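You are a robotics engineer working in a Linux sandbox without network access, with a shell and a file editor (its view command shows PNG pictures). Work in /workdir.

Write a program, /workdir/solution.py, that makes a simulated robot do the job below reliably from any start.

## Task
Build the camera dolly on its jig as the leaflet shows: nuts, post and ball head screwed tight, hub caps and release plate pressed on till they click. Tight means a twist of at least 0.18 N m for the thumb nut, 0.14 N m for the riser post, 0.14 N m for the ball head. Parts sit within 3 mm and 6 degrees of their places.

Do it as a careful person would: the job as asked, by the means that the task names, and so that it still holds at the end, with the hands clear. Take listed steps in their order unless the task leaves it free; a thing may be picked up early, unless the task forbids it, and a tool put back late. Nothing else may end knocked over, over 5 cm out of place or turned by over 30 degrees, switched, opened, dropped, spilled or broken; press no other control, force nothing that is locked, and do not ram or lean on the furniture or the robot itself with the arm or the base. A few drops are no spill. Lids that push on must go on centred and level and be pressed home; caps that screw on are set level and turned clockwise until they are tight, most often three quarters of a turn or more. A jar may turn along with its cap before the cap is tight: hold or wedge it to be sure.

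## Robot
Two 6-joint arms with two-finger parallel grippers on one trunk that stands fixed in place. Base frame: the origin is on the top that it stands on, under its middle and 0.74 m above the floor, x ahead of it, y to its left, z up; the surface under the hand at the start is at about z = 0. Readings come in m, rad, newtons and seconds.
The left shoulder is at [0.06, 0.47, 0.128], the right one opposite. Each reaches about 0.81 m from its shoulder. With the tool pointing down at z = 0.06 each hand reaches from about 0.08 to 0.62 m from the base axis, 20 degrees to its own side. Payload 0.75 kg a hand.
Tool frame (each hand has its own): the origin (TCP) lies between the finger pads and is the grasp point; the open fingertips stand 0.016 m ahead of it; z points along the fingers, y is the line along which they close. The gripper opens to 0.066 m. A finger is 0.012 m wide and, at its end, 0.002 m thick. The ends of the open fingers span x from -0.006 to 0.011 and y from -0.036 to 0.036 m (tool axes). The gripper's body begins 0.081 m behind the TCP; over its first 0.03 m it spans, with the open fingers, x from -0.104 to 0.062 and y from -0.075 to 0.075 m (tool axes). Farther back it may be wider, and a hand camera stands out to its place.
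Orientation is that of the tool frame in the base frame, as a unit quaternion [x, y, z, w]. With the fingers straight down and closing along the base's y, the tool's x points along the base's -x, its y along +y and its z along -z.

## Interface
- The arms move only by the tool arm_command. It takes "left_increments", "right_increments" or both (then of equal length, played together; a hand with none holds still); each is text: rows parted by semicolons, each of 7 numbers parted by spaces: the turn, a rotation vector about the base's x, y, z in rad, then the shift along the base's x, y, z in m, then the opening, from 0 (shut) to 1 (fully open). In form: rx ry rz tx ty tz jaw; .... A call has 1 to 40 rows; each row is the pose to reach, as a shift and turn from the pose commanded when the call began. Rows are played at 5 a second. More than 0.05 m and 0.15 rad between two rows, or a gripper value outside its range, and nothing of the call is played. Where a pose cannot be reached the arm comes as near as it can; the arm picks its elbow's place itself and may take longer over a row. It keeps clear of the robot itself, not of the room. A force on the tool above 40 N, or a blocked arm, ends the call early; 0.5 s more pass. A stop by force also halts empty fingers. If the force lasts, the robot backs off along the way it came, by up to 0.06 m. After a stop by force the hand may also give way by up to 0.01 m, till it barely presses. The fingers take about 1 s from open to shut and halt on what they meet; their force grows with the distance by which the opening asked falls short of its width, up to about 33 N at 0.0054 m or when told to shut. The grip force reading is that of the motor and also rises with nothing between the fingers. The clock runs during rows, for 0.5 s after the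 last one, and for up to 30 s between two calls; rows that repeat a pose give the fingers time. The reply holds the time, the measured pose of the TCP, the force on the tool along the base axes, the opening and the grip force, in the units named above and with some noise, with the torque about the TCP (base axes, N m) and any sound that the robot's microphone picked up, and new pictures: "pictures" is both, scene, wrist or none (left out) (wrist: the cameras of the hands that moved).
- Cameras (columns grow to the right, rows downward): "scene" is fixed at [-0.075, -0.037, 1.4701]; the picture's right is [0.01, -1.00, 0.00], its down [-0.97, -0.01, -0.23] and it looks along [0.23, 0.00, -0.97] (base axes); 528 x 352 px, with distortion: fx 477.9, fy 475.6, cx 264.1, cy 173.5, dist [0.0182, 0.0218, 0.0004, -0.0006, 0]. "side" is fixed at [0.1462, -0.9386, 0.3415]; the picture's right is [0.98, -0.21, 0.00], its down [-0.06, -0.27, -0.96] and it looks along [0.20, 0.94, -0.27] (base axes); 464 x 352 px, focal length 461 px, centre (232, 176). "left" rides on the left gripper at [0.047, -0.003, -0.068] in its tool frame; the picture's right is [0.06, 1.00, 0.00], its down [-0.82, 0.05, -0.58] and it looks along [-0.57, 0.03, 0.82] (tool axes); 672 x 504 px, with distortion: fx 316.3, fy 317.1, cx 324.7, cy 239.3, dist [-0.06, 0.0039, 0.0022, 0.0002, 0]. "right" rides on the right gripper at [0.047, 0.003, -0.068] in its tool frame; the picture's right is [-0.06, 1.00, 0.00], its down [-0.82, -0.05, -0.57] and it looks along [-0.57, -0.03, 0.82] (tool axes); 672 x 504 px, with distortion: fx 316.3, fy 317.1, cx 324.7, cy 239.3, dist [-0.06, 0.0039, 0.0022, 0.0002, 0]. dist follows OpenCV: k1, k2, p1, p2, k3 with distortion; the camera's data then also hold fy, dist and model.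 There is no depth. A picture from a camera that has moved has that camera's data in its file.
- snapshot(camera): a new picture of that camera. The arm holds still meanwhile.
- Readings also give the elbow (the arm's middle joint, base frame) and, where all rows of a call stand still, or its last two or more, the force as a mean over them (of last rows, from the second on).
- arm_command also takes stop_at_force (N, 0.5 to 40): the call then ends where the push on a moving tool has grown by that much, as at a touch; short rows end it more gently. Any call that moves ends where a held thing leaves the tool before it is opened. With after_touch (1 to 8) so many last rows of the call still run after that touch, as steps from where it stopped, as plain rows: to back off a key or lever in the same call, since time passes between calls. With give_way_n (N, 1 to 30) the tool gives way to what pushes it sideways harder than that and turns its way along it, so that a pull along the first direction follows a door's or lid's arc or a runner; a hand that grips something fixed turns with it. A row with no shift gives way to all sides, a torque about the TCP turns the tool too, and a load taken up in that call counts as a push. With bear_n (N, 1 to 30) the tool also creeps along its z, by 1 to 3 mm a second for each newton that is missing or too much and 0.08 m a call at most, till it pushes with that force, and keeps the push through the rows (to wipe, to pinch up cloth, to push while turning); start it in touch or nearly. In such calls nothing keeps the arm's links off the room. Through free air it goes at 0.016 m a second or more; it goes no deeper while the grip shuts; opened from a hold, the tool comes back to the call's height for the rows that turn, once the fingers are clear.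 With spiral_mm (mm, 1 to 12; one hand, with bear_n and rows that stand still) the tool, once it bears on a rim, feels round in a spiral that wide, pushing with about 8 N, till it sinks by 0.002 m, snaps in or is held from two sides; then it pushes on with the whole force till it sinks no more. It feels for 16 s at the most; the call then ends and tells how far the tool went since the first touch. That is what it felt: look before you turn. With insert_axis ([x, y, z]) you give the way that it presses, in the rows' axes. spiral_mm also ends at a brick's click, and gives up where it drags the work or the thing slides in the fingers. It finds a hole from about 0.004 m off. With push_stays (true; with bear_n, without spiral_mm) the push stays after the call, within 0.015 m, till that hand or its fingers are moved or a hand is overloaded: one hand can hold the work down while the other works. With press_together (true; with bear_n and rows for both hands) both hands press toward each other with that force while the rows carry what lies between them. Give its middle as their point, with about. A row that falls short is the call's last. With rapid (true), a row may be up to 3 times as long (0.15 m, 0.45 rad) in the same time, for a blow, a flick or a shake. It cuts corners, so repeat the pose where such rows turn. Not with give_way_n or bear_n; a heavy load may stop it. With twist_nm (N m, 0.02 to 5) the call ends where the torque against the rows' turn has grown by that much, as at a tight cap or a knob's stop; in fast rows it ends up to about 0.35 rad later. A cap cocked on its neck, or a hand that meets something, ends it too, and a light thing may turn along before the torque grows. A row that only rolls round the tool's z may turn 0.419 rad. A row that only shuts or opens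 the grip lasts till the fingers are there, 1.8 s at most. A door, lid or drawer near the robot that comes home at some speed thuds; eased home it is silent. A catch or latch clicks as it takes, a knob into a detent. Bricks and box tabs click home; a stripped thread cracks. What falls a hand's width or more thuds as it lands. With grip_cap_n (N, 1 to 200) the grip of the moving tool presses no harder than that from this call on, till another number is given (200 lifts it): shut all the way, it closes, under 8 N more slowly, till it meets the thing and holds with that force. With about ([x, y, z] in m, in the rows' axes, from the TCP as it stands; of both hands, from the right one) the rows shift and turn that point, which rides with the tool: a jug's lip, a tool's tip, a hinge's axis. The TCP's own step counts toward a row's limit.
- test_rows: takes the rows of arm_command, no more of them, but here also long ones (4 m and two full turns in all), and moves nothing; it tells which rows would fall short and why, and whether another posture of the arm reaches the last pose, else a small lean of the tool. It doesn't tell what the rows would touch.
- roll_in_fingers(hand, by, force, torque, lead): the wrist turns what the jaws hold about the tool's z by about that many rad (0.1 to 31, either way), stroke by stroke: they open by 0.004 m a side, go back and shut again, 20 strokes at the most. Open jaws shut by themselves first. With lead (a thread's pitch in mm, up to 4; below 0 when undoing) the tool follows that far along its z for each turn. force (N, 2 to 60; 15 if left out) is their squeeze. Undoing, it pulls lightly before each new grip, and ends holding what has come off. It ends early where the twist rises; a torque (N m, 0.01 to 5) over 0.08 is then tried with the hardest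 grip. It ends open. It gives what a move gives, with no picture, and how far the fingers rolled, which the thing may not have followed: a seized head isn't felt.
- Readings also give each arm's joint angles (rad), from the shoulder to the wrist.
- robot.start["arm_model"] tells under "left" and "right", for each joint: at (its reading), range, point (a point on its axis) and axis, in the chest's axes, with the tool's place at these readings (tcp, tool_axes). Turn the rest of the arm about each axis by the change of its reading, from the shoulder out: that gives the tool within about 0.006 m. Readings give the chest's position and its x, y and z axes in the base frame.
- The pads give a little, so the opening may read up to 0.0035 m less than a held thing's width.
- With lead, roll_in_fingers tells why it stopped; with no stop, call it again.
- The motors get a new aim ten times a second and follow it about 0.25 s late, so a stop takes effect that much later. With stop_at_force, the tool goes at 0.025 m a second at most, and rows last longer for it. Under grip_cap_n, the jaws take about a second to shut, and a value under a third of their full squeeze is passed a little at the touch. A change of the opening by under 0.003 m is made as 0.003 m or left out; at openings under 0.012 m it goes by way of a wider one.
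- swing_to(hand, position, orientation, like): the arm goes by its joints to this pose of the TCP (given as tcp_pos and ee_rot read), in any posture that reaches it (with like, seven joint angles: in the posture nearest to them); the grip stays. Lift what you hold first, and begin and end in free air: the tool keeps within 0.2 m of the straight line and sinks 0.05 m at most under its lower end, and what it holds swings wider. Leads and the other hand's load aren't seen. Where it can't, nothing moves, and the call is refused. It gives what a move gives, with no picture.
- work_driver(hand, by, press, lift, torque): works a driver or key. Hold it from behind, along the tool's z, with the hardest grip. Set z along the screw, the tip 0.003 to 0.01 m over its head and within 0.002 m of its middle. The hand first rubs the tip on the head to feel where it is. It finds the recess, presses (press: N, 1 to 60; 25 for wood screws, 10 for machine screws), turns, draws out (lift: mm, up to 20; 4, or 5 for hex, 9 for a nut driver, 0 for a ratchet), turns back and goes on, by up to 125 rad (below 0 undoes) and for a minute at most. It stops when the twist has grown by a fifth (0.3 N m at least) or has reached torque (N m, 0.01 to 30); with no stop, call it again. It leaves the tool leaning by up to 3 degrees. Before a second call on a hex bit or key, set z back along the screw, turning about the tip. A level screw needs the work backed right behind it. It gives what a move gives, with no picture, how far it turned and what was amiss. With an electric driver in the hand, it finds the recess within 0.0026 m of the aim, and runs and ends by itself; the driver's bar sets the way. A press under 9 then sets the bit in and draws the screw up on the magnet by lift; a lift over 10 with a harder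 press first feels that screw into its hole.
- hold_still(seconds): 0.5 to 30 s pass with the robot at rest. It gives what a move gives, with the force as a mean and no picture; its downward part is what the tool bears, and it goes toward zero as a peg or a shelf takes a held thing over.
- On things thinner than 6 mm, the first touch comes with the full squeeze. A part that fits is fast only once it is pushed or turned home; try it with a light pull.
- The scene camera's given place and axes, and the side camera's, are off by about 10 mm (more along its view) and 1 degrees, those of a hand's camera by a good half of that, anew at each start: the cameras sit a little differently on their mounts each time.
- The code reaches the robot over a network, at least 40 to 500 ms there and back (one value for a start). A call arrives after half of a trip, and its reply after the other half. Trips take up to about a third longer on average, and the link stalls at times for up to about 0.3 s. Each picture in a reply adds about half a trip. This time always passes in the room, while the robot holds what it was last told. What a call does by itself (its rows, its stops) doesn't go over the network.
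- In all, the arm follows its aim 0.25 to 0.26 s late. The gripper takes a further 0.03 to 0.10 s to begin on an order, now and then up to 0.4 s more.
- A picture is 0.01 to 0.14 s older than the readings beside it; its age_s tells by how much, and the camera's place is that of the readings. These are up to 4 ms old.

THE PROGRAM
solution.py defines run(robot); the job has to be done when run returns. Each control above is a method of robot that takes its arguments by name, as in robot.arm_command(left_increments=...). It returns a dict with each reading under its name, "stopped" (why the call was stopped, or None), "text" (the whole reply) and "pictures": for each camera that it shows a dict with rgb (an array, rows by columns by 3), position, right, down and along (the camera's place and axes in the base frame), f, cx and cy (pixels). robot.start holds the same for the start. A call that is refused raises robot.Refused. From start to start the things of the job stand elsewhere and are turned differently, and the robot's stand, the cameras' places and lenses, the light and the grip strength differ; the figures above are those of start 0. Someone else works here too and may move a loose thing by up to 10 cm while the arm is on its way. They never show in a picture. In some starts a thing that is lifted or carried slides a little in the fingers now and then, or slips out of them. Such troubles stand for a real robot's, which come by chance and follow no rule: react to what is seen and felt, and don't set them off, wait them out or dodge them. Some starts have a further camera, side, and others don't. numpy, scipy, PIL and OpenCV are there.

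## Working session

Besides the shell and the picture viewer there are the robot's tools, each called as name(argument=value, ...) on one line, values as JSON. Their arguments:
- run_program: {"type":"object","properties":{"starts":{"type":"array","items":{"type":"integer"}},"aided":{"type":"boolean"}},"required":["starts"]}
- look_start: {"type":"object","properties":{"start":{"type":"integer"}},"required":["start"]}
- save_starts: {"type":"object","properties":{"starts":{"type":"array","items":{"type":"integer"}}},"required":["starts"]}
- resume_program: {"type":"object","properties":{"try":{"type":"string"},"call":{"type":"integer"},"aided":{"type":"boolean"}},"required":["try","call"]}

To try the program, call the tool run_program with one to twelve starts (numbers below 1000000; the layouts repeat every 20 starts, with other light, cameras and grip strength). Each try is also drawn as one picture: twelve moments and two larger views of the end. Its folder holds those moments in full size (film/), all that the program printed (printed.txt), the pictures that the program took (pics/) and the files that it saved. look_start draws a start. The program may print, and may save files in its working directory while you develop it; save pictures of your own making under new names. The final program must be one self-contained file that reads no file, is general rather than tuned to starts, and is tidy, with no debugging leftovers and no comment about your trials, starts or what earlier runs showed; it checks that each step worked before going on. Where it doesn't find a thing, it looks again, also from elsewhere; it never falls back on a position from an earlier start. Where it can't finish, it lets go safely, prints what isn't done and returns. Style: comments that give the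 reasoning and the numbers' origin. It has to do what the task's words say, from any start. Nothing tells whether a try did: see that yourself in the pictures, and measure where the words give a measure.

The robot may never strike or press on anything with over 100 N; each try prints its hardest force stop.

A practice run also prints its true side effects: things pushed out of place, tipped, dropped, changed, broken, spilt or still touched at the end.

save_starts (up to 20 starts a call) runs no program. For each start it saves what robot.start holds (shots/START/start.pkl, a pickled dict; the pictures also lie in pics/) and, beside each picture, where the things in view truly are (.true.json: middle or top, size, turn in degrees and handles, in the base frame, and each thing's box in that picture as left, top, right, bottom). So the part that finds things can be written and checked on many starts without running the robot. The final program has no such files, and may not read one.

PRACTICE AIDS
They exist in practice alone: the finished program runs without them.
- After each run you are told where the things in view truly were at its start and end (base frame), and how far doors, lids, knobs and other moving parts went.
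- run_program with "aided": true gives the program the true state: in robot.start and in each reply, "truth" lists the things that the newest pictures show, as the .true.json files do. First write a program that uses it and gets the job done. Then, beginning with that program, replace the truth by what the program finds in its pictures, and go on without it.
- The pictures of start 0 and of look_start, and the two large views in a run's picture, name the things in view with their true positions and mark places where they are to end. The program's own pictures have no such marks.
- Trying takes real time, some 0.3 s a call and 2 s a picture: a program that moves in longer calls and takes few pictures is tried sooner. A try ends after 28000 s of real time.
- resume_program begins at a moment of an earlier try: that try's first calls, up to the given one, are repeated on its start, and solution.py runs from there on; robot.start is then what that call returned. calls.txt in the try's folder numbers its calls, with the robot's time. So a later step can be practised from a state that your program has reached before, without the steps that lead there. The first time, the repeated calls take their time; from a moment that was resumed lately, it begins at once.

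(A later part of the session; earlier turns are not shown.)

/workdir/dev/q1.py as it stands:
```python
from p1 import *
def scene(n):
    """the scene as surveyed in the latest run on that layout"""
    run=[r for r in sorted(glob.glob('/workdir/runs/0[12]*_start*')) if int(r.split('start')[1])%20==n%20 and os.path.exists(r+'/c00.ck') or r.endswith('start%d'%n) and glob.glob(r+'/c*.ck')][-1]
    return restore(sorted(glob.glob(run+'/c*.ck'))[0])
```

```bash
cd /workdir; cat src/h_plan.py
```

```text
# ---------------------------------------------------------------------------------------------
# Planning: which hand takes a part how, and where it is set down to be taken anew
# ---------------------------------------------------------------------------------------------

# A way to hold a part where it is. turn is the part's symmetry that the grasp is used with, and
# slack is how far each finger stands off before it closes.
Way = collections.namedtuple('Way', 'cost arm grasp turn tool slack')
# What it costs to get a part onto its seat from some hold, and where it is set down next, if so.
Onward = collections.namedtuple('Onward', 'cost place')
SET_DOWN_COST = 4
HOVER = 45 * MM
SPOTS = [np.array([x, y * s, 0]) * MM for s in (1, -1) for x, y in [(-118, 55), (0, 105)] + [
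    (x, y) for x in (-110, -42, 0, 55, 105) for y in (115, 185, 275, 340) if x or y > 200]]


class Seat:
    """A part's place: its pose on its bearer, how far out from there (mm) the two first meet,
    and how far out it still is when it has slid on and has to be screwed or pressed. part is the
    one that is on it, if any, and spun is how far that has been screwed (rad)."""

    def __init__(self, kind, bearer, T, entry, stop=0.0):
        self.kind, self.bearer, self.on_bearer = kind, bearer, T
        self.entry, self.stop = entry * MM, stop * MM
        self.part, self.spun = None, 0.0

    def occupy(self, part):
        """Notes that a part, or none, is on the seat."""
        if self.part:
            self.part.seat = None
        self.part = part
        if part:
            part.seat = self

    @property
    def T(self):
        return self.bearer.T @ self.on_bearer

    def out(self, by):
        return self.T @ pose(p=EZ * by)

    def turn(self, T):
        """The turn with which a part that is about at T would sit squarely."""
        D, middle = inv(self.T) @ T, self.kind.shape.middle
        if not (self.kind.round or self.kind.torque):
            return min(self.kind.turns, key=lambda turn: norm(gap(turn, D)[3:]))
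        R = turn_onto(D[:3, 2], EZ * np.sign(D[2, 2])) @ D[:3, :3]
        return pose(R, middle - R @ middle)

    def offset(self, T):
        """How far a part's pose is off the seat's axis, out along it, and askew."""
        D = inv(self.T) @ T
        if self.kind.reversible and D[2, 2] < 0:
            D = D @ self.kind.turns[-1]
        return norm(D[:2, 3]), D[2, 3], angle(D[:3, 2], EZ)

    def bears(self, part):
        """Whether a part is some of the way on."""
        off, out, askew = self.offset(part.T)
        return off < 3.5 * MM and -3 * MM < out < self.entry - 1.5 * MM and askew < 12 * DEG

    def rests(self, part):
        """Whether a part lies squarely on the seat, if perhaps not down in it."""
        off, out, askew = self.offset(part.T)
        return off < 2 * MM and out < self.entry + 1.5 * MM and askew < 10 * DEG

    def is_home(self, part):
        """The task allows 3 mm and 6 degrees."""
        off, out, askew = self.offset(part.T)
        return max(off, abs(out)) < 2.5 * MM and askew < 5.5 * DEG


class Planner(Scene):
    def backed(self, arm, tool, by=HOVER, lean=12 * DEG):
        T = shifted(tool, -tool[:3, 2] * by)
        return arm.leaned(T, lean if arm.solve(T) is not None else 12 * DEG)

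    def strain(self, arm, tool, lean):
        """The tool's pose, leaned if need be, and how awkward it is; None if out of reach."""
        leaned = arm.leaned(tool, lean)
        q = arm.solve(leaned, 0.15)
        if q is None or q[2] < arm.crook + 0.22:
            return None
        margins = np.r_[q - arm.limits[:, 0], arm.limits[:, 1] - q, q[4] - 0.2, q[2] - arm.crook]
        return leaned, (20 * angle(leaned[:3, 2], tool[:3, 2]) + 0.1 * abs(q[5])
                        + 8 * np.sum(np.maximum(0.6 - margins, 0) ** 2))

    def elbow_room(self, arm, grasp, tool, things):
        """The slack that leaves the fingers most room on their way in, and that room."""
        poses = [arm.solve(self.backed(arm, tool, by)) for by in (0, 12 * MM, 27 * MM, HOVER)]
        best = (0, 0)
        for slack in (5 * MM, 3.5 * MM, 2 * MM) if all(q is not None for q in poses) else ():
            room = slack
            for q in poses:
                if room > best[1]:
                    room = self.room(arm.body(q, min(grasp.width + 2 * slack, OPEN)), things,
                                     room, 4 * MM)
            best = max(best, (slack, room), key=lambda b: b[1])
            if room == slack:
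                break
        # Nor may the fingers close on something else, such as a cradle's rails.
        shut = self.room(fingers(tool, grasp.width), things, 3 * MM, 4 * MM) if best[1] else 0
        return best[0], min(best[1], shut + 2 * MM) if shut > 0 else 0

    def way(self, arm, grasp, part, poses, limit=np.inf, seat=None):
        """The best way to hold a part with a grasp at any of the (turn, pose) given, or None."""
        options, best, screw = [], None, seat and part.kind.torque
        for turn, T in poses:
            tool = T @ grasp.T
            tilt = np.arccos(np.clip(-tool[2, 2], -1, 1))
            cost = grasp.cost + (tilt / (35 * DEG)) ** 2 + 6 * tool[2, 1] ** 2
            level = abs(tool[2, 1]) < 0.6 or grasp.tip is not None
            if tilt < STEEPEST and level and cost < limit:
                reach = self.strain(arm, tool, (2.5 if screw else 4) * DEG)
                if reach and screw:     # the first stroke must be long enough to catch the thread
                    roll = arm.roll(arm.solve(reach[0]))
                    reach = (reach[0], reach[1] + 0.5 * (roll + 3)) if roll < 0 else None
                if reach:
                    options.append((cost + reach[1], turn, reach[0]))
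        # The grasps for mounting from above are made to pass close over the bearer.
        skimmed = seat.bearer.shape if seat and seat.T[2, 2] > 0.7 else None
        things = [(shape, T) for shape, T in self.obstacles(arm, part, other_arm=False)
                  if shape is not skimmed] if options else []
        for cost, turn, tool in sorted(options, key=lambda option: option[0]):
            if cost < limit:
                slack, room = self.elbow_room(arm, grasp, tool, things)
                cost += (5 - room / MM) ** 2 / 3
                if room > 0.3 * MM and cost < limit:
                    best, limit = Way(cost, arm, grasp, turn, tool, slack), cost
        return best

    def way_at(self, arm, grasp, part, T, limit=np.inf, setting_down=False):
        poses = [(turn, T @ turn) for turn in part.kind.turns]
        if setting_down and grasp.tip is not None:
            poses = [(turn, rested(part.shape, T @ grasp.tip)) for turn, T in poses]
        return self.way(arm, grasp, part, poses, limit)

    def way_on(self, arm, grasp, part, seat):
        """A screwed part may go on at any angle."""
        turns = [pose(R) for R in SPINS] if part.kind.torque else part.kind.turns
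        return self.way(arm, grasp, part, [(turn, seat.T @ turn) for turn in turns],
                        seat=seat) if grasp.mounts else None

    def plan_in_place(self, seat, arms):
        """Like plan, for taking hold anew of the part that is on a seat."""
        part = seat.part
        poses = [(turn, part.T @ turn) for turn in part.kind.turns]
        ways = [self.way(arm, grasp, part, poses, seat=seat)
                for arm in arms for grasp in part.kind.grasps if grasp.mounts]
        way = min(filter(None, ways), default=None,
                  key=lambda way: way.cost + 2 * self.failures[way.arm, way.grasp])
        return way and (part, way, None)

    def places(self, part, rests):
        """Poses on free spots of the mat in which a part can be set down."""
        things = self.obstacles(self.arms[0], part, other_arm=False)
        places = [rested(part.shape, pose(R, spot - R @ part.shape.middle))
                  for spot in SPOTS if all(norm(spot - p) > 0.04 for p in self.taken)
                  for up in rests for R in part.kind.lying(up, 8)]
        return [part.kind.levelled(T) for T in places
                if np.all(np.abs(carry(T, part.shape.corners)[:, :2]) < MAT_HALF - 5 * MM)
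                and self.room([(part.shape, T)], things, 12 * MM, 13 * MM) >= 12 * MM]

    def via_set_down(self, part, onward, rests, holds):
        """What each of the holds costs if the part is set down and then goes on as in onward."""
        places = []
        for T in self.places(part, rests):
            cost = np.inf
            for (arm, grasp), rest in sorted(onward.items(), key=lambda item: item[1].cost):
                way = self.way_at(arm, grasp, part, T, cost - rest.cost)
                cost = way.cost + rest.cost if way else cost
            # The middle of the mat is where a part that falls is least likely to be lost.
            places.append(Onward(cost + SET_DOWN_COST + 2 * norm(T[:2, 3]), T))
        found = {}
        for cost, T in sorted(places, key=lambda place: place.cost):
            for arm, grasp in holds if cost < np.inf else ():
                limit = found[arm, grasp].cost - 0.5 if (arm, grasp) in found else np.inf
                way = self.way_at(arm, grasp, part, T, limit - cost, True)
                if way:
                    found[arm, grasp] = Onward(cost + way.cost, T)
        return found

    def plan(self, seat, parts, arms):
        """The part to take for a seat, the way to take it, and where to set it down, if at all;
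        or None."""
        kind = seat.kind
        holds = list(itertools.product(self.arms, kind.grasps))
        picks, plans = {}, []
        for part in parts:
            part.T = kind.levelled(part.T)
            ways = [self.way_at(*hold, part, part.T) for hold in holds]
            picks[part] = {(way.arm, way.grasp): way for way in ways if way}
        for set_downs in range(3):
            for part in parts:
                ways = [self.way_on(*hold, part, seat) for hold in holds if hold[0] in arms]
                onward = {(way.arm, way.grasp): Onward(way.cost, None) for way in ways if way}
                if set_downs == 2:
                    onward = self.via_set_down(part, onward, kind.rests[:1], holds)
                if set_downs:
                    onward = self.via_set_down(part, onward, kind.rests if set_downs == 2
                                               else kind.rests[:1], picks[part])
                # A way that has failed before counts for less each time. A part beside the jig
                # goes first, before others are mounted over it.
                urge = 3 * (abs(part.middle[1]) < 0.11)
                plans += [(way.cost + onward[hold].cost + 2 * self.failures[hold] - urge,
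                           set_downs, part, way, onward[hold].place)
                          for hold, way in picks[part].items() if hold in onward]
            best = min(plans, key=lambda plan: plan[0], default=None)
            if best and best[0] < (9, 30, np.inf)[set_downs]:
                trace('plan', kind.name, best[1], '%.1f' % best[0], best[3].arm.name, 'pick %.1f slack %.1f tilt %.0f' % (best[3].cost, best[3].slack * 1e3, angle(best[3].tool[:3, 2], -EZ) / DEG), best[2].middle * 1e3, None if best[4] is None else best[4][:3, 3] * 1e3)
                return best[2:]
        return None
```

```bash
cd /workdir; sed -n 1,300p src/i_build.py
```

```text
# ---------------------------------------------------------------------------------------------
# Taking parts up and setting them down
# ---------------------------------------------------------------------------------------------

# N. The firm grip slips on a round part before it can overtighten it, and the light one lets a
# wheel swivel into line with its pin.
FULL_GRIP, FIRM_GRIP, LIGHT_GRIP = 200, 20, 12


class Handler(Planner):
    def forget(self, part):
        self.parts.remove(part)
        self.last_seen[part.kind] = part.middle
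        if part.seat:
            part.seat.occupy(None)

    def lose(self, part):
        self.forget(part)
        raise Trouble(f'the {part.kind.name} is not where it was')

    def holds(self, arm):
        """The pads give by up to 3.5 mm."""
        return -4.5 * MM < arm.width - arm.grasp.width < 2 * MM

    def look_in_hand(self, view):
        """A part between the pads may shift along them and pitch, but hardly otherwise. One view
        tells depth poorly, so it is taken to have stayed put unless it fits clearly better
        elsewhere. Returns if it was made out."""
        arm, part, R = view.arm, view.arm.held, view.tool[:3, :3]
        part.T = view.tool @ arm.grip
        L = np.block([[R, -skew(part.T[:3, 3] - carry(view.tool, PAD)) @ R], [0 * R, R]])
        stayed, slid = (L * np.r_[np.multiply(shift, MM), np.multiply(turn, DEG)] for shift, turn in
                        (([0.4, 0.4, 0.4], [0.7, 1.5, 1]), ([2, 0.5, 2], [1, 3, 1.5])))
        best = self.sight(part, part.T, [view], stayed @ stayed.T)
        other = self.sight(part, part.T, [view], slid @ slid.T, 6 * slid @ slid.T)
        best = other if other.score > max(best.score + 0.08, 0.5) else best
        part.T = best.T if best.score > FOUND else part.T
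        arm.grip = inv(view.tool) @ part.T
        trace('   grip', gap(arm.grip @ arm.grasp.T, np.eye(4)) * 1e3)
        return self.holds(arm) and best.score > FOUND

    def look_at_seat(self, seat, views):
        """Places a seat by what bears it, from the deck up. Each mounted part is fitted anew
        from its own seat, level and home, so that errors don't pile up from look to look."""
        bearer = seat.bearer
        if bearer is self.deck:
            return self.track_deck(views)
        below = bearer.seat
        self.look_at_seat(below, views)
        found = self.sight(bearer, below.T @ below.turn(bearer.T), views,
                           spread(1, 0.05, 0.05, 1.5))
        if found.score > FOUND:
            self.move(bearer, shifted(found.T, -below.T[:3, 2] * below.offset(found.T)[1]))

    def look_on_seat(self, seat, views):
        """Finds how the part on a seat sits. One view tells depth poorly, so the part is taken
        to be on the seat's axis unless it fits clearly better off it. Returns if it was found."""
        part, R = seat.part, seat.T[:3, :3]
        self.look_at_seat(seat, views)
        L = np.kron(np.eye(2), R) * np.r_[np.array([0.5, 0.5, 2]) * MM, np.array([1, 1, 3]) * DEG]
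        best = max((self.sight(part, seat.out(out) @ seat.turn(part.T), views, L @ L.T)
                    for out in (0, np.clip(seat.offset(part.T)[1], 3 * MM, seat.entry))),
                   key=lambda f: f.score)
        if best.score < 0.62:
            cov = spread(1.5, 1.5, 1.5, 3)
            free = self.sight(part, part.T, views, cov, 4 * cov)
            best = free if free.score > best.score + 0.1 else best
        if best.score > FOUND:
            part.T = best.T
        trace('on seat', part.kind.name, '%.2f' % best.score, np.array(seat.offset(part.T)) * [1e3, 1e3, 1 / DEG])
        return best.score > FOUND

    def grab(self, part, way):
        """Looks at a part from close by and, unless it lies otherwise than the way was planned
        for, closes the fingers on it."""
        arm, grasp, seat = way.arm, way.grasp, part.seat
        self.park(self.other(arm))
        arm.jaw = min(grasp.width + 2 * way.slack, OPEN)
        self.travel(arm, self.backed(arm, way.tool), picture=True)
        view = self.picture(arm)
        if not (self.look_on_seat(seat, [view]) if seat else self.track_lying(part, view)):
            self.lose(part)
        if seat and not seat.bears(part):
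            seat.occupy(None)
        tool = arm.leaned(part.T @ way.turn @ grasp.T, 4 * DEG)
        change = gap(tool, way.tool)
        if norm(change[:3]) > 8 * MM or norm(change[3:]) > 10 * DEG:
            return False
        self.failures[arm, grasp] += 1
        arm.slide((self.backed(arm, tool, 18 * MM), 10 * MM), (tool, 5 * MM))
        arm.settle(tool, 1.6 * MM, (1.2 if part.kind in (CAPS, PLATES) else 1.8) * MM)
        arm.set_jaw(0, grip_cap_n=FULL_GRIP)
        trace('  grabbed w %.1f of %.1f' % (arm.width * 1e3, grasp.width * 1e3), gap(arm.tool(), tool) * 1e3, arm.force)
        # The fingers centre the part between them; otherwise it stays where it was seen.
        off = (tool[:3, 3] - arm.tool()[:3, 3]) @ tool[:3, :3] * [1, 0, 1]
        arm.held, arm.grasp, arm.grip = part, grasp, shifted(inv(tool) @ part.T @ way.turn, off)
        if not self.holds(arm):
            self.let_go(arm)
            self.lose(part)
        self.failures[arm, grasp] -= 1
        return True

    def lift(self, arm):
        """Lifts a part straight up or, if something hangs over it, first out from under that."""
        part, things, tool = arm.held, self.obstacles(arm, arm.held), arm.tool()
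        movers = [(part.shape, part.T), *fingers(tool, arm.width)]

        def ease(shift):
            stages = [shift * k / 4 for k in (1, 2, 3, 4)]
            stages += [shift + EZ * up for up in np.arange(6, 60, 6) * MM]
            return np.mean([min(3 * MM, 3 * room) for room in (
                self.room([(shape, shifted(T, by)) for shape, T in movers], things, 2 * MM)
                for by in stages)]) - norm(shift[:2]) / 300

        shifts = [EZ * 28 * MM]
        if ease(shifts[0]) < 2.8 * MM:
            shifts += [spin @ np.array([aside, 0, up]) * MM for spin in SPINS[::2]
                       for aside, up in ((12, 20), (25, 12), (45, 10))]
        arm.slide((arm.leaned(shifted(tool, max(shifts, key=ease))), 7 * MM))

    def back_off(self, arm):
        """Draws the empty fingers back and returns a view of where they were."""
        arm.slide((self.backed(arm, arm.tool(), 12 * MM, 0), 6 * MM),
                  (self.backed(arm, arm.tool()), 12 * MM), picture=True)
        return self.picture(arm)

    def let_go(self, arm):
        slack, _ = self.elbow_room(arm, arm.grasp, arm.tool(),
                                   self.obstacles(arm, arm.held, other_arm=False))
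        arm.held, width = None, max(arm.width, arm.grasp.width)
        arm.set_jaw(width + 2 * max(slack, 3 * MM), grip_cap_n=FULL_GRIP)
        return self.back_off(arm)

    def set_down(self, arm, place):
        part, grasp = arm.held, arm.grasp
        way = self.way_at(arm, grasp, part, place, setting_down=True)
        if way is None:
            raise Trouble(f'the {part.kind.name} cannot be set down there')
        self.travel(arm, arm.leaned(shifted(way.tool, EZ * HOVER)), picture=True)
        view = self.picture(arm)
        self.look_in_hand(view)
        around = place[:3, 3] * [1, 1, 0] + EZ * MAT_Z + np.concatenate(
            [rod((d, 0)) for d in (20, 40, 60)])
        around = around[(ground(around, -3 * MM) > 0)
                        & in_sight(view, around, [(part.shape, part.T)])]
        x, y = view.project(around).astype(int).T
        if (~greenish(cv2.medianBlur(view.rgb, 15))[y, x]).sum() > 8:
            self.taken.append(place[:3, 3] * [1, 1, 0])
            raise Trouble('something lies where a part was to be set down')
        place = place @ way.turn
        tipped = place if grasp.tip is None else rested(part.shape, place @ grasp.tip)
        tool = arm.leaned(tipped @ inv(arm.grip), 4 * DEG)
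        arm.slide((arm.leaned(shifted(tool, EZ * 10 * MM)), 10 * MM),
                  (shifted(tool, -EZ * 1.5 * MM), 3 * MM))
        trace('  down', gap(arm.tool(), tool) * 1e3, arm.force)
        view = self.let_go(arm)
        part.T = place
        if not self.track_lying(part, view):
            self.lose(part)

    def fetch(self, seat, arms):
        """Gets a part for a seat into a hand that can put it on, and returns that arm. A part
        that is on the seat already is held where it is."""
        kind, part = seat.kind, None
        for _ in range(8):
            known = sum(p.kind is kind for p in self.parts)
            if known < COUNTS[kind] and (kind in self.last_seen or not self.loose(kind)):
                self.search(kind, self.last_seen.pop(kind, None))
            seat.occupy(seat.part or next(filter(seat.bears, self.loose(kind)), None))
            parts = [seat.part] if seat.part else [part] if part else self.loose(kind)
            plan = self.plan_in_place(seat, arms) if seat.part else self.plan(seat, parts, arms)
            if plan is None:    # a fresh look may show them otherwise
                for part in parts:
                    self.forget(part)
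                raise Trouble(f'there is no way to take the {kind.name} to its place')
            part, way, place = plan
            if self.grab(part, way):
                if not part.seat:
                    self.lift(way.arm)
                if place is None:
                    return way.arm
                self.set_down(way.arm, place)
        raise Trouble(f'no {kind.name} could be got ready')

    def empty_hand(self, arm):
        """Lets go of a part where it is borne already, and otherwise sets it down on the mat: in
        one of the ways that it rests or, failing these, as it is held."""
        part = arm.held
        arm.set_jaw(0, grip_cap_n=FULL_GRIP)
        if arm.width < 3 * MM and not part.seat:
            arm.held = None
            self.forget(part)
        elif part.seat or abs(rested(part.shape, part.T)[2, 3] - part.T[2, 3]) < 4 * MM:
            self.let_go(arm)
        else:
            for rests in (part.kind.rests, [part.T[2, :3]]):
                ways = [(self.way_at(arm, arm.grasp, part, T, setting_down=True), T)
                        for T in self.places(part, rests)]
                if any(way for way, _ in ways):
                    _, place = min((pair for pair in ways if pair[0]), key=lambda p: p[0].cost)
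                    return self.set_down(arm, place)
            raise Trouble(f'there is nowhere to set the {part.kind.name} down')


# ---------------------------------------------------------------------------------------------
# Putting parts on
# ---------------------------------------------------------------------------------------------

ROLL_END = 2.95         # the wrist rolls 3.05 rad each way
QUICK_ROLL = 0.41       # the most that a row may roll
HARDEST_PUSH = 38       # N, just short of the robot's own stop


class Builder(Handler):
    @property
    def clicked(self):
        return any(arm.clicked for arm in self.arms)

    def tool_for(self, arm, seat, turn, out, lean):
        """The tool's pose that has the part in hand so far out from its seat."""
        tool = seat.out(out) @ turn @ inv(arm.grip)
        return arm.leaned(tool, lean, carry(inv(tool), seat.out(out)[:3, 3]))

    def stir(self, arm, seat, tool, radius):
        """Circles and twists the part about where the tool's pose given would have it."""
        R, lead, legs = seat.T[:3, :3], carry(tool, arm.grip[:3, 3]), []
        for k in range(1, 17):
            a, size = k * np.pi / 4, min(k / 3, 1, (16 - k) / 4)
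            twist = rot(R[:, 2] * 3 * DEG * size * np.sin(1.5 * a))
            round_about = R @ [np.cos(a), np.sin(a), 0] * radius * size
            legs.append((pose(twist, lead - twist @ lead + round_about) @ tool, 12 * MM))
        arm.slide(*legs)

    def slide_on(self, arm, seat, turn):
        """Slides the part in hand on, a few millimetres at a time so that it bears only lightly
        if it catches, and stirs it where it does. Returns if it went as far as it should."""
        part, axis, aside, caught = arm.held, seat.T[:3, 2], np.zeros(3), 0

        def tool_at(out):
            return shifted(self.tool_for(arm, seat, turn, out, 4.5 * DEG), aside)

        goal = out = seat.offset(part.T)[1]
        while (out > seat.stop + 1.5 * MM or goal > seat.stop - 1.5 * MM) and not self.clicked:
            goal = out - 6.5 * MM if part.seat and not caught else min(out, seat.entry) - 4.5 * MM
            goal = max(goal, seat.stop - 3 * MM)
            if caught > 2:
                return False
            if caught:
                self.stir(arm, seat, tool_at(goal), (0.2 + 1.2 * caught) * MM)
            else:
                near = seat.entry + 4 * MM
                lead_in = [(tool_at(near), 5 * MM)] if out > near else []
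                arm.slide(*lead_in, (tool_at(goal), 3 * MM))
            off, out, _ = seat.offset(part.T)
            trace('  pushed' if not caught else '  stirred', 'to %.1f' % (goal * 1e3), carry(inv(seat.T), (part.T @ inv(turn))[:3, 3]) * 1e3, '%.1f' % (seat.offset(part.T)[2] / DEG), arm.force)
            if off > 5.5 * MM:      # it has glanced off
                return False
            caught = caught + 1 if out > goal + 2.5 * MM else 0
            if out < seat.entry - 2 * MM:
                # Once it is on, the part itself tells where the axis is, if only up to its play.
                seat.occupy(part)
                aside = 0.6 * ((part.T @ inv(turn))[:3, 3] - seat.out(out)[:3, 3])
        seat.occupy(part)
        return True

    def insert(self, arm, seat):
        """Lines the part in hand up with its seat, as both are seen, and slides it on."""
        part = arm.held
        grip = LIGHT_GRIP if part.kind is WHEELS else FULL_GRIP
        if part.seat and (seat.spun or self.slide_on(arm, seat, seat.turn(part.T))):
            return
        way = self.way_on(arm, arm.grasp, part, seat)
        if way is None:
            raise Trouble(f'the {part.kind.name} cannot be brought to its place')
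        for _ in range(3):
            off, out, _ = seat.offset(part.T)
            if off < 20 * MM and out < seat.entry + 5 * MM:
                away = seat.T[:3, 2] * (seat.entry + 8 * MM - out)
                arm.slide((arm.leaned(shifted(arm.tool(), away), 2 * DEG), 5 * MM),
                          grip_cap_n=FULL_GRIP)
            seat.occupy(None)
            seat.spun = 0
            self.travel(arm, self.tool_for(arm, seat, way.turn, seat.entry + 14 * MM, 12 * DEG),
                        picture=True)
            view = self.picture(arm)
            if not self.look_in_hand(view):
                raise Trouble(f'the {part.kind.name} in the fingers cannot be made out')
            self.look_at_seat(seat, [view])
            if grip != FULL_GRIP:
                arm.expect(arm.play([arm.aim], grip_cap_n=grip))
            if self.slide_on(arm, seat, way.turn):
                return
        raise Trouble(f'the {part.kind.name} does not go on')

    # -- screwing -----------------------------------------------------------------------------

    def regrip(self, arm, seat):
        """Opens the fingers, rolls them back as far as the part's shape lets, and shuts them
```

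```bash
cd /workdir; sed -n 301,560p src/i_build.py; cat dev/stub.py; cat dev/mk.py; cat dev/lib.py
```

```text
        about the stud's axis again."""
        part, arm.held = arm.held, None
        square, axis = not part.kind.round, seat.T[:3, 2]
        out = max(seat.stop - part.kind.lead * seat.spun / 2 / np.pi, 0)
        part.T = seat.out(out) @ seat.turn(part.T)
        back = arm.roll(arm.q) + ROLL_END
        back = back // (np.pi / 2) * np.pi / 2 if square else back
        R = turn_onto(arm.tool()[:3, 2], -axis) @ arm.tool()[:3, :3]
        # The fingers hold it a little nearer to its foot while it is still high on the thread,
        # which leaves them room for error both ways.
        at = seat.out(out / 2 + arm.grasp.T[2, 3])[:3, 3]
        tool, tolerance = arm.leaned(pose(rot(axis * back) @ R, at), 4.5 * DEG), 1.6 * MM + out / 3
        wide = OPEN if square else arm.grasp.width + 12 * MM
        arm.set_jaw(wide)
        # Swept round where they are, the fingers would catch on an axle or on a part's corners.
        above = pose(R, at + axis * (18 if square else 5) * MM)
        arm.slide((arm.leaned(above, 5.5 * DEG), 4 * MM))
        trace('   above', gap(arm.tool(), above)[:3] * 1e3)
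        arm.expect(arm.roll_to(arm.roll(arm.q) - back, QUICK_ROLL))
        arm.slide((tool, 4 * MM))
        for _ in range(3):
            arm.settle(tool, 1.8 * MM, tolerance)
            trace('   regrip', gap(arm.tool(), tool) * 1e3, arm.force, 'bend %.2f' % (arm.q[2] - arm.crook))
            arm.set_jaw(0, grip_cap_n=FIRM_GRIP)
            trace('   w %.1f' % (arm.width * 1e3), gap(arm.tool(), tool)[:3] * 1e3, arm.force, '%.2f' % arm.twist)
            # The square clamp's two widths differ by 3.3 mm.
            if (abs(arm.width - arm.grasp.width) < (6.5 if square else 4.5) * MM
                    and abs(gap(tool, arm.tool())[:3] @ axis) < tolerance + 1.5 * MM):
                arm.held, arm.grip = part, inv(arm.tool()) @ part.T
                return
            arm.set_jaw(wide)
        self.back_off(arm)
        raise Trouble(f'the {part.kind.name} cannot be gripped on its stud')

    def bear_down(self, arm, seat, grip):
        """A light push keeps the deck down in its jig and lets the hand follow the thread."""
        arm.expect(arm.play([arm.aim_to_push(-7 * seat.T[:3, 2])], grip_cap_n=grip))

    def tighten(self, arm, seat, step, friction):
        """Turns on by steps to nearly half as much again as the torque asked, which allows for
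        the reading's noise (0.03 N m), or until the fingers slip. Returns if the part is tight."""
        if arm.roll(arm.q) > ROLL_END - 13 * step:
            self.regrip(arm, seat)
        self.bear_down(arm, seat, FULL_GRIP)
        start, twists = arm.roll(arm.q), [0]
        for _ in range(12):
            arm.expect(arm.roll_to(arm.roll(arm.aim) + step, step))
            twists.append(arm.twist - friction)
            trace('   tighten %.3f lag %.3f twist %.2f' % (arm.roll(arm.q), arm.roll(arm.aim - arm.q), arm.twist))
            if np.mean(twists[-2:]) > 1.45 * seat.kind.torque:
                return True
        seat.spun += arm.roll(arm.q) - start
        return np.mean(twists[-4:]) > 1.2 * seat.kind.torque

    def screw(self, arm, seat):
        """Turns the part down in strokes until it is snug, and tightens it. Returns if that took
        about as many turns as the thread has."""
        kind, idle_twists = seat.kind, [0.04]       # the wrist's own friction, as it usually is
        whole = 2 * np.pi * seat.stop / kind.lead
        # Once a part is snug, its torque rises by about 0.5 N m a rad. A stop on torque acts a
        # quarter of a second late, so the last tenth of the thread is turned slowly.
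        slow, step = (0.14, 0.07) if kind is NUTS else (0.1, 0.05)
        # Strokes that the part evidently didn't follow (it is seen to 1.5 mm) don't count.
        sunk = seat.stop - seat.offset(arm.held.T)[1] + 1.5 * MM
        seat.spun = np.clip(2 * np.pi * sunk / kind.lead, 0, seat.spun)
        most = max(seat.spun, whole) + 3 * np.pi
        for _ in range(16):
            if seat.spun > most:
                break
            if arm.roll(arm.q) > ROLL_END - 0.4:
                self.regrip(arm, seat)
            self.bear_down(arm, seat, FIRM_GRIP)
            start, free = arm.roll(arm.q), 0.91 * whole - seat.spun
            if free > 0.4:
                stop = arm.roll_to(min(start + free, ROLL_END), QUICK_ROLL, twist_nm=0.14)
            else:
                stop = arm.roll_to(ROLL_END, slow, twist_nm=0.1)
            seat.spun += arm.roll(arm.q) - start
            trace('  stroke %.2f to %.2f twist %.2f spun %.1f' % (start, arm.roll(arm.q), arm.twist, seat.spun), bool(stop), arm.force, 'w %.1f' % (arm.width * 1e3), 'out %.1f' % (seat.offset(arm.held.T)[1] * 1e3))
            if not stop:
                idle_twists.append(arm.twist)
            elif 'torque' not in stop:
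                arm.expect(stop)
            elif self.tighten(arm, seat, step, np.clip(np.median(idle_twists), 0.04, 0.1)):
                return seat.spun > 0.85 * whole
        raise Trouble(f'the {kind.name} does not get tight')

    # -- pressing -----------------------------------------------------------------------------

    def play_together(self, aims):
        """Takes each arm to its aim, in one call. Returns if that was stopped."""
        first, *others = aims
        rows = {name: text for arm, aim in aims.items()
                for name, text in arm.rows([(arm.aim + aim) / 2, aim, aim]).items()}
        first.call('arm_command', **rows, pictures='none')
        for arm in others:
            arm.take(first.reply)
        return any([arm.arrive(aim) for arm, aim in aims.items()])

    def press(self, directions):
        """Has each arm push its way, harder and harder, until there is a click. The last push
        runs into the robot's own stop, which lets a little more force through for a moment."""
        starts = {arm: arm.tool() for arm in directions}
        forces = dict.fromkeys(directions, 12.0)
        for left in range(9, 0, -1):
            if self.clicked or any(norm(gap(arm.tool(), T)[:3]) > 10 * MM
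                                   for arm, T in starts.items()):
                break
            stop = self.play_together({arm: arm.aim_to_push(way * forces[arm])
                                       for arm, way in directions.items()})
            for arm in directions:
                trace('   press', arm.name, '%.0f' % forces[arm], gap(arm.tool(), starts[arm]) * 1e3, arm.force, self.clicked, 'w %.1f' % (arm.width * 1e3))
                forces[arm] += 12 if left == 2 else min(7, HARDEST_PUSH - norm(arm.force))
            if stop:
                break
        self.play_together({arm: arm.aim_for(arm.q, 0) for arm in directions})

    def press_cap(self, arm, seat):
        """The push that a cap takes would slide the mat, so the other hand pushes back, with a
        fingertip each side of the far wheel's hub."""
        brace, outward, axle = self.other(arm), seat.T[:3, 2], seat.bearer.seat.bearer
        face = 2 * axle.middle - seat.T[:3, 3]
        R = axes(unit(outward - 1.2 * EZ), np.cross(outward, EZ))
        R = R if R[2, 0] > 0 else R @ rot(EZ * np.pi)
        tool = pose(R, face - R @ np.array([9, 0, 16]) * MM)
        brace.jaw = 26 * MM
        self.travel(brace, shifted(tool, -outward * 25 * MM))
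        try:
            brace.slide((shifted(tool, outward * 2 * MM), 5 * MM))
            trace('  braced', gap(brace.tool(), tool) * 1e3, brace.force)
            self.press({arm: -outward, brace: outward})
        finally:
            brace.slide((shifted(tool, -outward * 25 * MM), 8 * MM))

    def press_plate(self, arm, part):
        """Gripping fingers would land on the clamp's stops, so the plate is pressed from above,
        with a fingertip each side of its screw."""
        top, tip = carry(part.T, EZ * 9 * MM), np.array([3, 0, 16]) * MM

        def effort(tool):
            q = arm.solve(tool, 0.2)
            return np.inf if q is None else np.abs(q - arm.q).max()

        tool = min((arm.leaned(pose(R, top - R @ tip), 4 * DEG, tip) for R in SPINS @ DOWN),
                   key=effort)
        arm.jaw = 18 * MM
        arm.slide((arm.leaned(shifted(tool, EZ * 14 * MM)), 6 * MM),
                  (shifted(tool, -EZ * 3 * MM), 4 * MM))
        trace('  on plate', gap(arm.tool(), tool) * 1e3, arm.force, self.clicked)
        self.press({arm: -EZ})
        self.back_off(arm)

    # -- the job ------------------------------------------------------------------------------

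    def inspect(self, seat, view, good):
        """Checks how a part sits. Two more views are taken before it is given up."""
        part = seat.part
        if self.look_on_seat(seat, [view]) and good(part):
            return
        if not self.look_on_seat(seat, [view, *self.look_round(part.middle, 0.15)]):
            self.lose(part)
        if not good(part):
            seat.occupy(part if seat.bears(part) else None)
            raise Trouble(f'the {part.kind.name} is not home')

    def put_on(self, seat, arms):
        """Marks the part as mounted if it has clicked, has come tight at the end of its thread,
        or is seen to be home."""
        kind, arm = seat.kind, self.fetch(seat, arms)
        part = arm.held
        self.insert(arm, seat)
        if kind.torque:
            part.mounted = self.screw(arm, seat)
        elif kind is CAPS and not self.clicked:
            self.press_cap(arm, seat)
        view = self.let_go(arm)
        if kind is PLATES and not self.clicked:
            self.inspect(seat, view, seat.rests)
            self.press_plate(arm, part)
        if kind in (CAPS, PLATES) and not self.clicked:
            raise Trouble(f'the {kind.name} did not click')
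        if not (part.mounted or self.clicked):
            self.inspect(seat, view, seat.is_home)
        part.mounted = True

    def mount(self, seat, arms):
        """Puts a part on a seat and makes it fast, starting anew after trouble. Returns it."""
        kind, attempts = seat.kind, 7
        for arm in self.arms:
            arm.clicked = False
        while True:
            holder = next((arm for arm in self.arms if arm.held), None)
            if holder and (self.clicked or seat.bears(holder.held)):
                seat.occupy(holder.held)
            part = seat.part
            if part and not holder and (part.mounted or self.clicked and kind in (CAPS, PLATES)):
                part.T = seat.T @ seat.turn(part.T) if kind is HEADS else seat.T
                part.mounted = True
                return part
            if attempts < -2 * bool(holder):
                raise Trouble(f'the {kind.name} could not be put on')
            try:
                if holder:
                    self.empty_hand(holder)
                else:
                    self.put_on(seat, arms)
            except Trouble as trouble:
                print(f'{kind.name}: {trouble}')
                trace('TROUBLE', trouble)
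                attempts -= 1

    def build(self):
        """The leaflet's steps. The far seats come first, as fewer parts can be got to them."""
        deck, ends, across = self.deck, (STUD_X, -STUD_X), rot(EZ * 90 * DEG)
        axles = [self.mount(Seat(AXLES, deck, pose(across, [x, 0, CHANNEL_Z]), 27.5), self.arms)
                 for x in ends]
        for x in ends:
            self.mount(Seat(NUTS, deck, pose(p=[x, 0, CHANNEL_Z + 16 * MM]), 11.5, 6.5), self.arms)
        wheels = []
        for axle, arm in itertools.product(axles, self.arms):
            outward = EX * arm.side
            T = pose(axes(outward, EY), (outward * 35 + EZ * 8) * MM)
            wheels.append((self.mount(Seat(WHEELS, axle, T, 32.3), [arm]), arm))
        for wheel, arm in wheels:
            self.mount(Seat(CAPS, wheel, pose(p=EZ * 22.3 * MM), 10, 3), [arm])
        post = self.mount(Seat(POSTS, deck, pose(p=EZ * DECK_Z), 8.5, 4.8), self.arms)
        head = self.mount(Seat(HEADS, post, pose(p=EZ * 36 * MM), 8, 4.8), self.arms)
        self.mount(Seat(PLATES, head, pose(p=EZ * 52.5 * MM), 4, 3.5), self.arms)

    def withdraw(self):
        """Leaves both hands open and clear of the work."""
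        for arm in self.arms:
            try:
                if arm.held and not arm.held.seat:      # no spot was found to set it down
                    self.park(arm)
                    drop = gap(rested(arm.held.shape, arm.held.T), arm.held.T)[:3]
                    with contextlib.suppress(Trouble):      # a touch ends the move early
                        arm.slide((shifted(arm.tool(), drop), 5 * MM), stop_at_force=15)
                if arm.held:
                    self.let_go(arm)
                arm.jaw = OPEN
                self.park(arm)
            except Trouble as trouble:
                print(trouble)


def run(robot):
    builder = Builder(robot)
    try:
        builder.survey()
        builder.build()
    except Trouble as trouble:
        missing = collections.Counter(COUNTS) - collections.Counter(
            part.kind for part in builder.parts if part.mounted)
        print(f'Stopped, as {trouble}. Not mounted:',
              ', '.join(f'{count} x {kind.name}' for kind, count in missing.items()))
    builder.withdraw()
import sys,os
sys.path.insert(0,'/workdir/dev')
from lib import *
def run(robot):
    main(robot,cap=1900)
"""mk.py [out]: the self-contained program, without the development hooks"""
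import ast,glob,sys,builtins
src=''.join(open(f).read() for f in sorted(glob.glob('/workdir/src/[a-y]_*.py')))
lines=src.split('\n'); drop=set()
for node in ast.walk(ast.parse(src)):
    hook=isinstance(node,ast.Expr) and isinstance(node.value,ast.Call) and getattr(node.value.func,'id','') in ('trace','picture_of','note')
    hook|=isinstance(node,ast.Assign) and ast.unparse(node)=='first = best.score'
    if hook: drop|=set(range(node.lineno-1,node.end_lineno))
out='\n'.join(l for i,l in enumerate(lines) if i not in drop)
tree=ast.parse(out)
for i,l in enumerate(out.split('\n')):
    if len(l)>100 or l!=l.rstrip(): print('long',i+1,len(l),l[:60])
stores={n.id for n in ast.walk(tree) if isinstance(n,ast.Name) and isinstance(n.ctx,ast.Store)}|{n.name for n in ast.walk(tree) if isinstance(n,(ast.FunctionDef,ast.ClassDef))}
known=stores|{n.arg for n in ast.walk(tree) if isinstance(n,ast.arg)}|{(n.asname or n.name) for n in ast.walk(tree) if isinstance(n,ast.alias)}|{n.name for n in ast.walk(tree) if isinstance(n,ast.ExceptHandler)}|set(dir(builtins))
loads={n.id for n in ast.walk(tree) if isinstance(n,ast.Name) and isinstance(n.ctx,ast.Load)}
attrs={n.attr for n in ast.walk(tree) if isinstance(n,ast.Attribute) and isinstance(n.ctx,ast.Load)}
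print('undefined',loads-known,'unused',{n for n in stores-loads-attrs if not n.startswith('_')},'unread attrs',{n.attr for n in ast.walk(tree) if isinstance(n,ast.Attribute) and isinstance(n.ctx,ast.Store)}-attrs)
open(sys.argv[1] if len(sys.argv)>1 else '/workdir/dev/final.py','w').write(out); print(len(out.split('\n')),'lines')
import glob,os
exec(compile(''.join(open(f).read() for f in sorted(glob.glob(os.environ.get('SRC','/workdir/src')+'/[a-y]_*.py'))),'/workdir/dev/_all.py','exec'))
open('/workdir/dev/_all.py','w').write(''.join(open(f).read() for f in sorted(glob.glob(os.environ.get('SRC','/workdir/src')+'/[a-y]_*.py'))))
import pickle, time
from rec import Rec, load
from cam import save, sheet
np.set_printoptions(precision=2,suppress=True,linewidth=200,floatmode='fixed')
class Fake:
    def __init__(s,start): s.start=start
def replay(path, final=True):
    """views of a log, located with the calibration"""
    log=load(path); st=log[0][3]
    arms={h:Arm(Fake(st),h) for h in ('left','right')}; views=[]
    for n,name,kw,o,dt,tm in log:
        if name=='note':
            if views: views[-1].notes.update(kw)
            continue
        if o is None or 'left_tcp_pos' not in o: continue
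        for h,a in arms.items():
            a.take(o)
        for h,a in arms.items():
            if h in (o.get('pictures') or {}):
                v=a.locate(o['pictures'][h],True); v.n=n; v.notes={}; v.q=a.q; v.truth=o.get('truth'); v.qs={k:b.q for k,b in arms.items()}; v.widths={k:b.width for k,b in arms.items()}; views.append(v)
    if final:
        for v in views:
            exp=v.arm.camera_model(v.q)[0]; v.miss=gap(v.T,exp)
            v.T=exp; L=v.grid_points()
            if L is not None and v.on_grid: v.fit_grid(*L[:2],np.diag(MODEL_ERROR**2))
            v.tool=v.T@inv(v.arm.camera)
    return arms,views
def overlay(v,items,p=None,half=0.05,px=500,gamma=0.6,label=''):
    if p is None: im=v.rgb.copy(); k=1; M=np.eye(3)[:2]
    else:
        p=np.array(p,float); c=v.project(p); d=norm(p-v.T[:3,3]); r=half/d*v.f; k=px/2/r
        M=np.array([[k,0,px/2-c[0]*k],[0,k,px/2-c[1]*k]])
        im=cv2.warpAffine(v.rgb,M,(px,px),flags=cv2.INTER_CUBIC)
    im=(255*(im/255.)**gamma).astype(np.uint8)
    for sh,T in items:
        P=carry(T,sh.points[sh.contour(carry(inv(T),v.T[:3,3]))[0]]); P=P[in_sight(v,P)]
        for u in v.project(P)*k+M[:,2]:
            if np.abs(u).max()<5000: cv2.circle(im,(int(u[0]*16),int(u[1]*16)),12,(0,255,255),-1,cv2.LINE_AA,4)
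    cv2.putText(im,str(label),(5,22),0,0.6,(255,255,0),2); return im
def keep(name,im): cv2.imwrite(name+'.png',np.ascontiguousarray(im[...,::-1]))

_tf=[None,None]
def trace(*a):
    if _tf[0] is None: return
    r=_tf[1]; print('[%d %.0f]'%(r.n-1,r.t),*a,file=_tf[0]); _tf[0].flush()
def begin(robot):
    r=Rec(robot); _tf[:]=open('trace.txt','w'),r; return r

def picture_of(view,shape,T,label):
    if _tf[0] is None: return
    _tf.append(0); p=carry(T,shape.middle); im=overlay(view,[(shape,T)],p,max(0.028,shape.radius*1.15),300,label='%d %s'%(_tf[1].n-1,label))
    cv2.imwrite('o%03d.jpg'%(len(_tf)-2),np.ascontiguousarray(im[...,::-1]))

def note(arm):
    if _tf[0] is None: return
    _tf[1].note(arm=arm.name,aim=arm.aim.copy(),q=arm.q.copy())
    ex=[l for l in arm.reply['text'].split('\n') if l.startswith('heard')]
    if ex: trace('   ',ex)
def checkpoint(s,name):
    """saves the program's state so that a resumed try can go on from here"""
    r=s.arms[0].robot
    for a in s.arms: a.robot=None
    with open(name+'.ck','wb') as f: _Pk(f).dump((r.n,s))
    for a in s.arms: a.robot=r
    trace('== checkpoint',name,'call',r.n-1)
def _consts():
    c={}
    for k in [*COUNTS,DECKS]:
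        c[k.name]=k; c[k.name+'/shape']=k.shape
        for i,g in enumerate(k.grasps): c['%s/%d'%(k.name,i)]=g
    return c
class _Pk(pickle.Pickler):
    ids=None
    def persistent_id(s,o):
        if s.ids is None: s.ids={id(v):k for k,v in _consts().items()}
        return s.ids.get(id(o))
class _Un(pickle.Unpickler):
    def persistent_load(s,k): return _consts().get(k)
def restore(path,robot=None):
    n,s=_Un(open(path,'rb')).load()
    if robot is not None:
        robot.n=n
        for a in s.arms: a.robot=robot
    return s
class Dev(Builder):
    upto=99; only=None; count=0
    def mount(s,seat,arms):
        s.count+=1
        if s.only is not None and s.count-1 not in s.only:
            p=Part(seat.kind,seat.T); p.seat=seat; return p
        for p in s.parts:
            if p.mounted and p.kind is seat.kind and seat.offset(p.T)[0]<0.006 and abs(seat.offset(p.T)[1])<0.006: return p
        k=sum(p.mounted for p in s.parts)
        if k>=s.upto: raise StopIteration
        checkpoint(s,'c%02d'%k)
        return Builder.mount(s,seat,arms)
def main(robot,ck=None,upto=99,only=None,cap=1e9):
    import traceback
    robot=begin(robot); robot.cap=cap
    try:
        if ck: s=restore(ck,robot)
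        else: s=Dev(robot); s.survey()
        s.upto=upto; s.only=only; s.count=0; s.build()
        s.withdraw()
    except StopIteration: pass
    except Exception as e:
        trace(traceback.format_exc()); print('END',repr(e)[:200])
    print('mounted',sum(p.mounted for p in s.parts),'t %.0f calls %d cpu %.0f'%(robot.t,robot.n,time.process_time()))
def views_of(run):
    """all views of a run, located as the program did (with the scene object)"""
    log=load('/workdir/runs/'+run+'/log.pkl'); s=Dev(Fake(log[0][3])); V={}
    for n,name,kw,o,dt,tm in log:
        if o is None: continue
        for a in s.arms: a.take(o)
        for a in s.arms:
            if a.fresh is not None: v=s.picture(a); v.n=n; V[n if n else a.name]=v
    return s,V
```

```bash
cd /workdir/dev; cat ed.py d1.py rec.py fr3.py; ls /workdir/runs | tail -14; ls /workdir/runs/020_start17 | grep -v '^o' | head -30; head -5 /workdir/runs/020_start17/calls.txt | cut -c1-300
```

```text
def sub(f,a,b,n=1):
    f='/workdir/src/'+f+'.py'
    s=open(f).read(); assert s.count(a)>=1,(f,a); assert n==0 or s.count(a)==n,(f,a,s.count(a)); open(f,'w').write(s.replace(a,b))
def cut(f,start,end,b):
    """replaces from start up to (not including) end"""
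    f='/workdir/src/'+f+'.py'
    s=open(f).read(); assert s.count(start)==1,(f,start,s.count(start)); i=s.index(start); j=s.index(end,i+1) if end else len(s)
    open(f,'w').write(s[:i]+b+s[j:])
from q1 import *
from sim import Dry
import lib,os
os.makedirs('/tmp/dry',exist_ok=True); os.chdir('/tmp/dry')
n=int(sys.argv[1]); s0=scene(n); np.random.seed(n)
class D(Dry):
    def arm_command(s,**k):
        hs=[h for h in ('left','right') if h+'_increments' in k]
        for h in hs:
            o=Dry.arm_command(s,**{x:v for x,v in k.items() if 'incr' not in x or h in x}); a=[a for a in S.arms if a.name==h][0]
            o[h+'_gripper_width']=a.jaw if a.jaw else cur[0]
            o[h+'_moment']=[0,0,0.5*(a.jaw==0)*(np.random.rand()<0.7)]
        o['stopped']='the torque grew' if 'twist_nm' in k and k['twist_nm']<0.11 and np.random.rand()<0.7 else None
        o['text']='heard: snap' if S.seat and S.seat.kind in (CAPS,PLATES) and S.pressing and np.random.rand()<0.5 else ''
        return o
cur=[0]
class B(Dev):
    seat=None; pressing=False
    def sight(s,p,T,*a,**k): return Match(T,0.8,10)
    def mount(s,seat,arms): s.seat=seat; return Dev.mount(s,seat,arms)
    def track_deck(s,v): pass
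    def press(s,d):
        s.pressing=True; Dev.press(s,d); s.pressing=False
    def grab(s,part,way): cur[0]=way.grasp.width; return Dev.grab(s,part,way)
lib.greenish=lambda rgb: np.ones(rgb.shape[:2],bool)
View.grid_points=lambda s:None
lib.FRICTION[:]=0; lib.FRICTION_PER_LOAD[:]=0; lib.COMPLIANCE[:]*=0.1
r=begin(D(n)); S=B(r); S.parts=s0.parts; S.leaflet=s0.leaflet
for a,b in zip(S.arms,s0.arms): a.set_calibration(b.calibration); a.resync()
S.build(); S.withdraw(); print(r.t,r.n,time.process_time())
import pickle, time, copy
class Rec:
    """Wraps the robot and logs every call."""
    cap=1e9
    def __init__(s,robot):
        s.r=robot; s.start=robot.start; s.Refused=robot.Refused; s.f=open('log.pkl','wb'); s.n=0
        s.put('start',{},robot.start,0)
    def put(s,name,kw,o,dt):
        pickle.dump((s.n,name,kw,o,dt,time.time()),s.f); s.f.flush(); s.n+=1; s.t=o.get('t',0)
    def note(s,**kw):
        pickle.dump((s.n,'note',kw,None,0,time.time()),s.f); s.f.flush()
    def __getattr__(s,name):
        def call(**kw):
            if s.t>s.cap: raise StopIteration
            t=time.time(); o=getattr(s.r,name)(**kw); s.put(name,kw,o,time.time()-t); return o
        return call
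def load(path):
    out=[]
    with open(path,'rb') as f:
        while True:
            try: out.append(pickle.load(f))
            except (EOFError,pickle.UnpicklingError): return out
from fr2 import *
runs=['020_start%d'%k for k in (1,11,2,17,14,3)]; im=Image.new('RGB',(1400,len(runs)*150),'white'); dr=ImageDraw.Draw(im)
for i,run in enumerate(runs):
    for j,(h,d) in enumerate(data(run).items()):
        lag=np.array([x['lag'] for x in d]); tau=np.array([x['tau'] for x in d])
        dl,dt=np.diff(lag,axis=0),np.diff(tau,axis=0)
        if i<2: print(run,h,'slope',(dl*dt).sum(0)/(dt*dt).sum(0)*1e3,'corr',np.array([np.corrcoef(dl[:,k],dt[:,k])[0,1] for k in range(6)]))
        y0=i*150+75; dr.line([j*700,y0,j*700+690,y0],'gray'); dr.text((j*700+3,y0-70),run+h,'black')
        for v in (-10,10): dr.line([j*700,y0+v*2.5,j*700+690,y0+v*2.5],'#ddd')
        for k,x in enumerate(d):
            X=j*700+k*690/max(len(d),300)
            if x['cnt']==1: dr.line([X,y0-60,X,y0+60],'orange')
            if x['pic']:
              for v,c in zip(x['lag'][[0,2]]*1e3,('red','blue')): dr.ellipse([X-2,y0-v*2.5-2,X+2,y0-v*2.5+2],c)
im.save('/workdir/v/a.png')
019_start3
019_start7
020_start0
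020_start1
020_start10
020_start11
020_start14
020_start15
020_start17
020_start18
020_start2
020_start3
020_start5
020_start7
c00.ck
c01.ck
c02.ck
c03.ck
c04.ck
c05.ck
c06.ck
c07.ck
c08.ck
c09.ck
c10.ck
c11.ck
calls.txt
film
film.png
log.pkl
pics
printed.txt
solution.py
trace.txt
1 1.0 s swing_to
2 1.9 s swing_to
3 4.3 s arm_command
4 12.0 s arm_command
5 14.2 s arm_command
```

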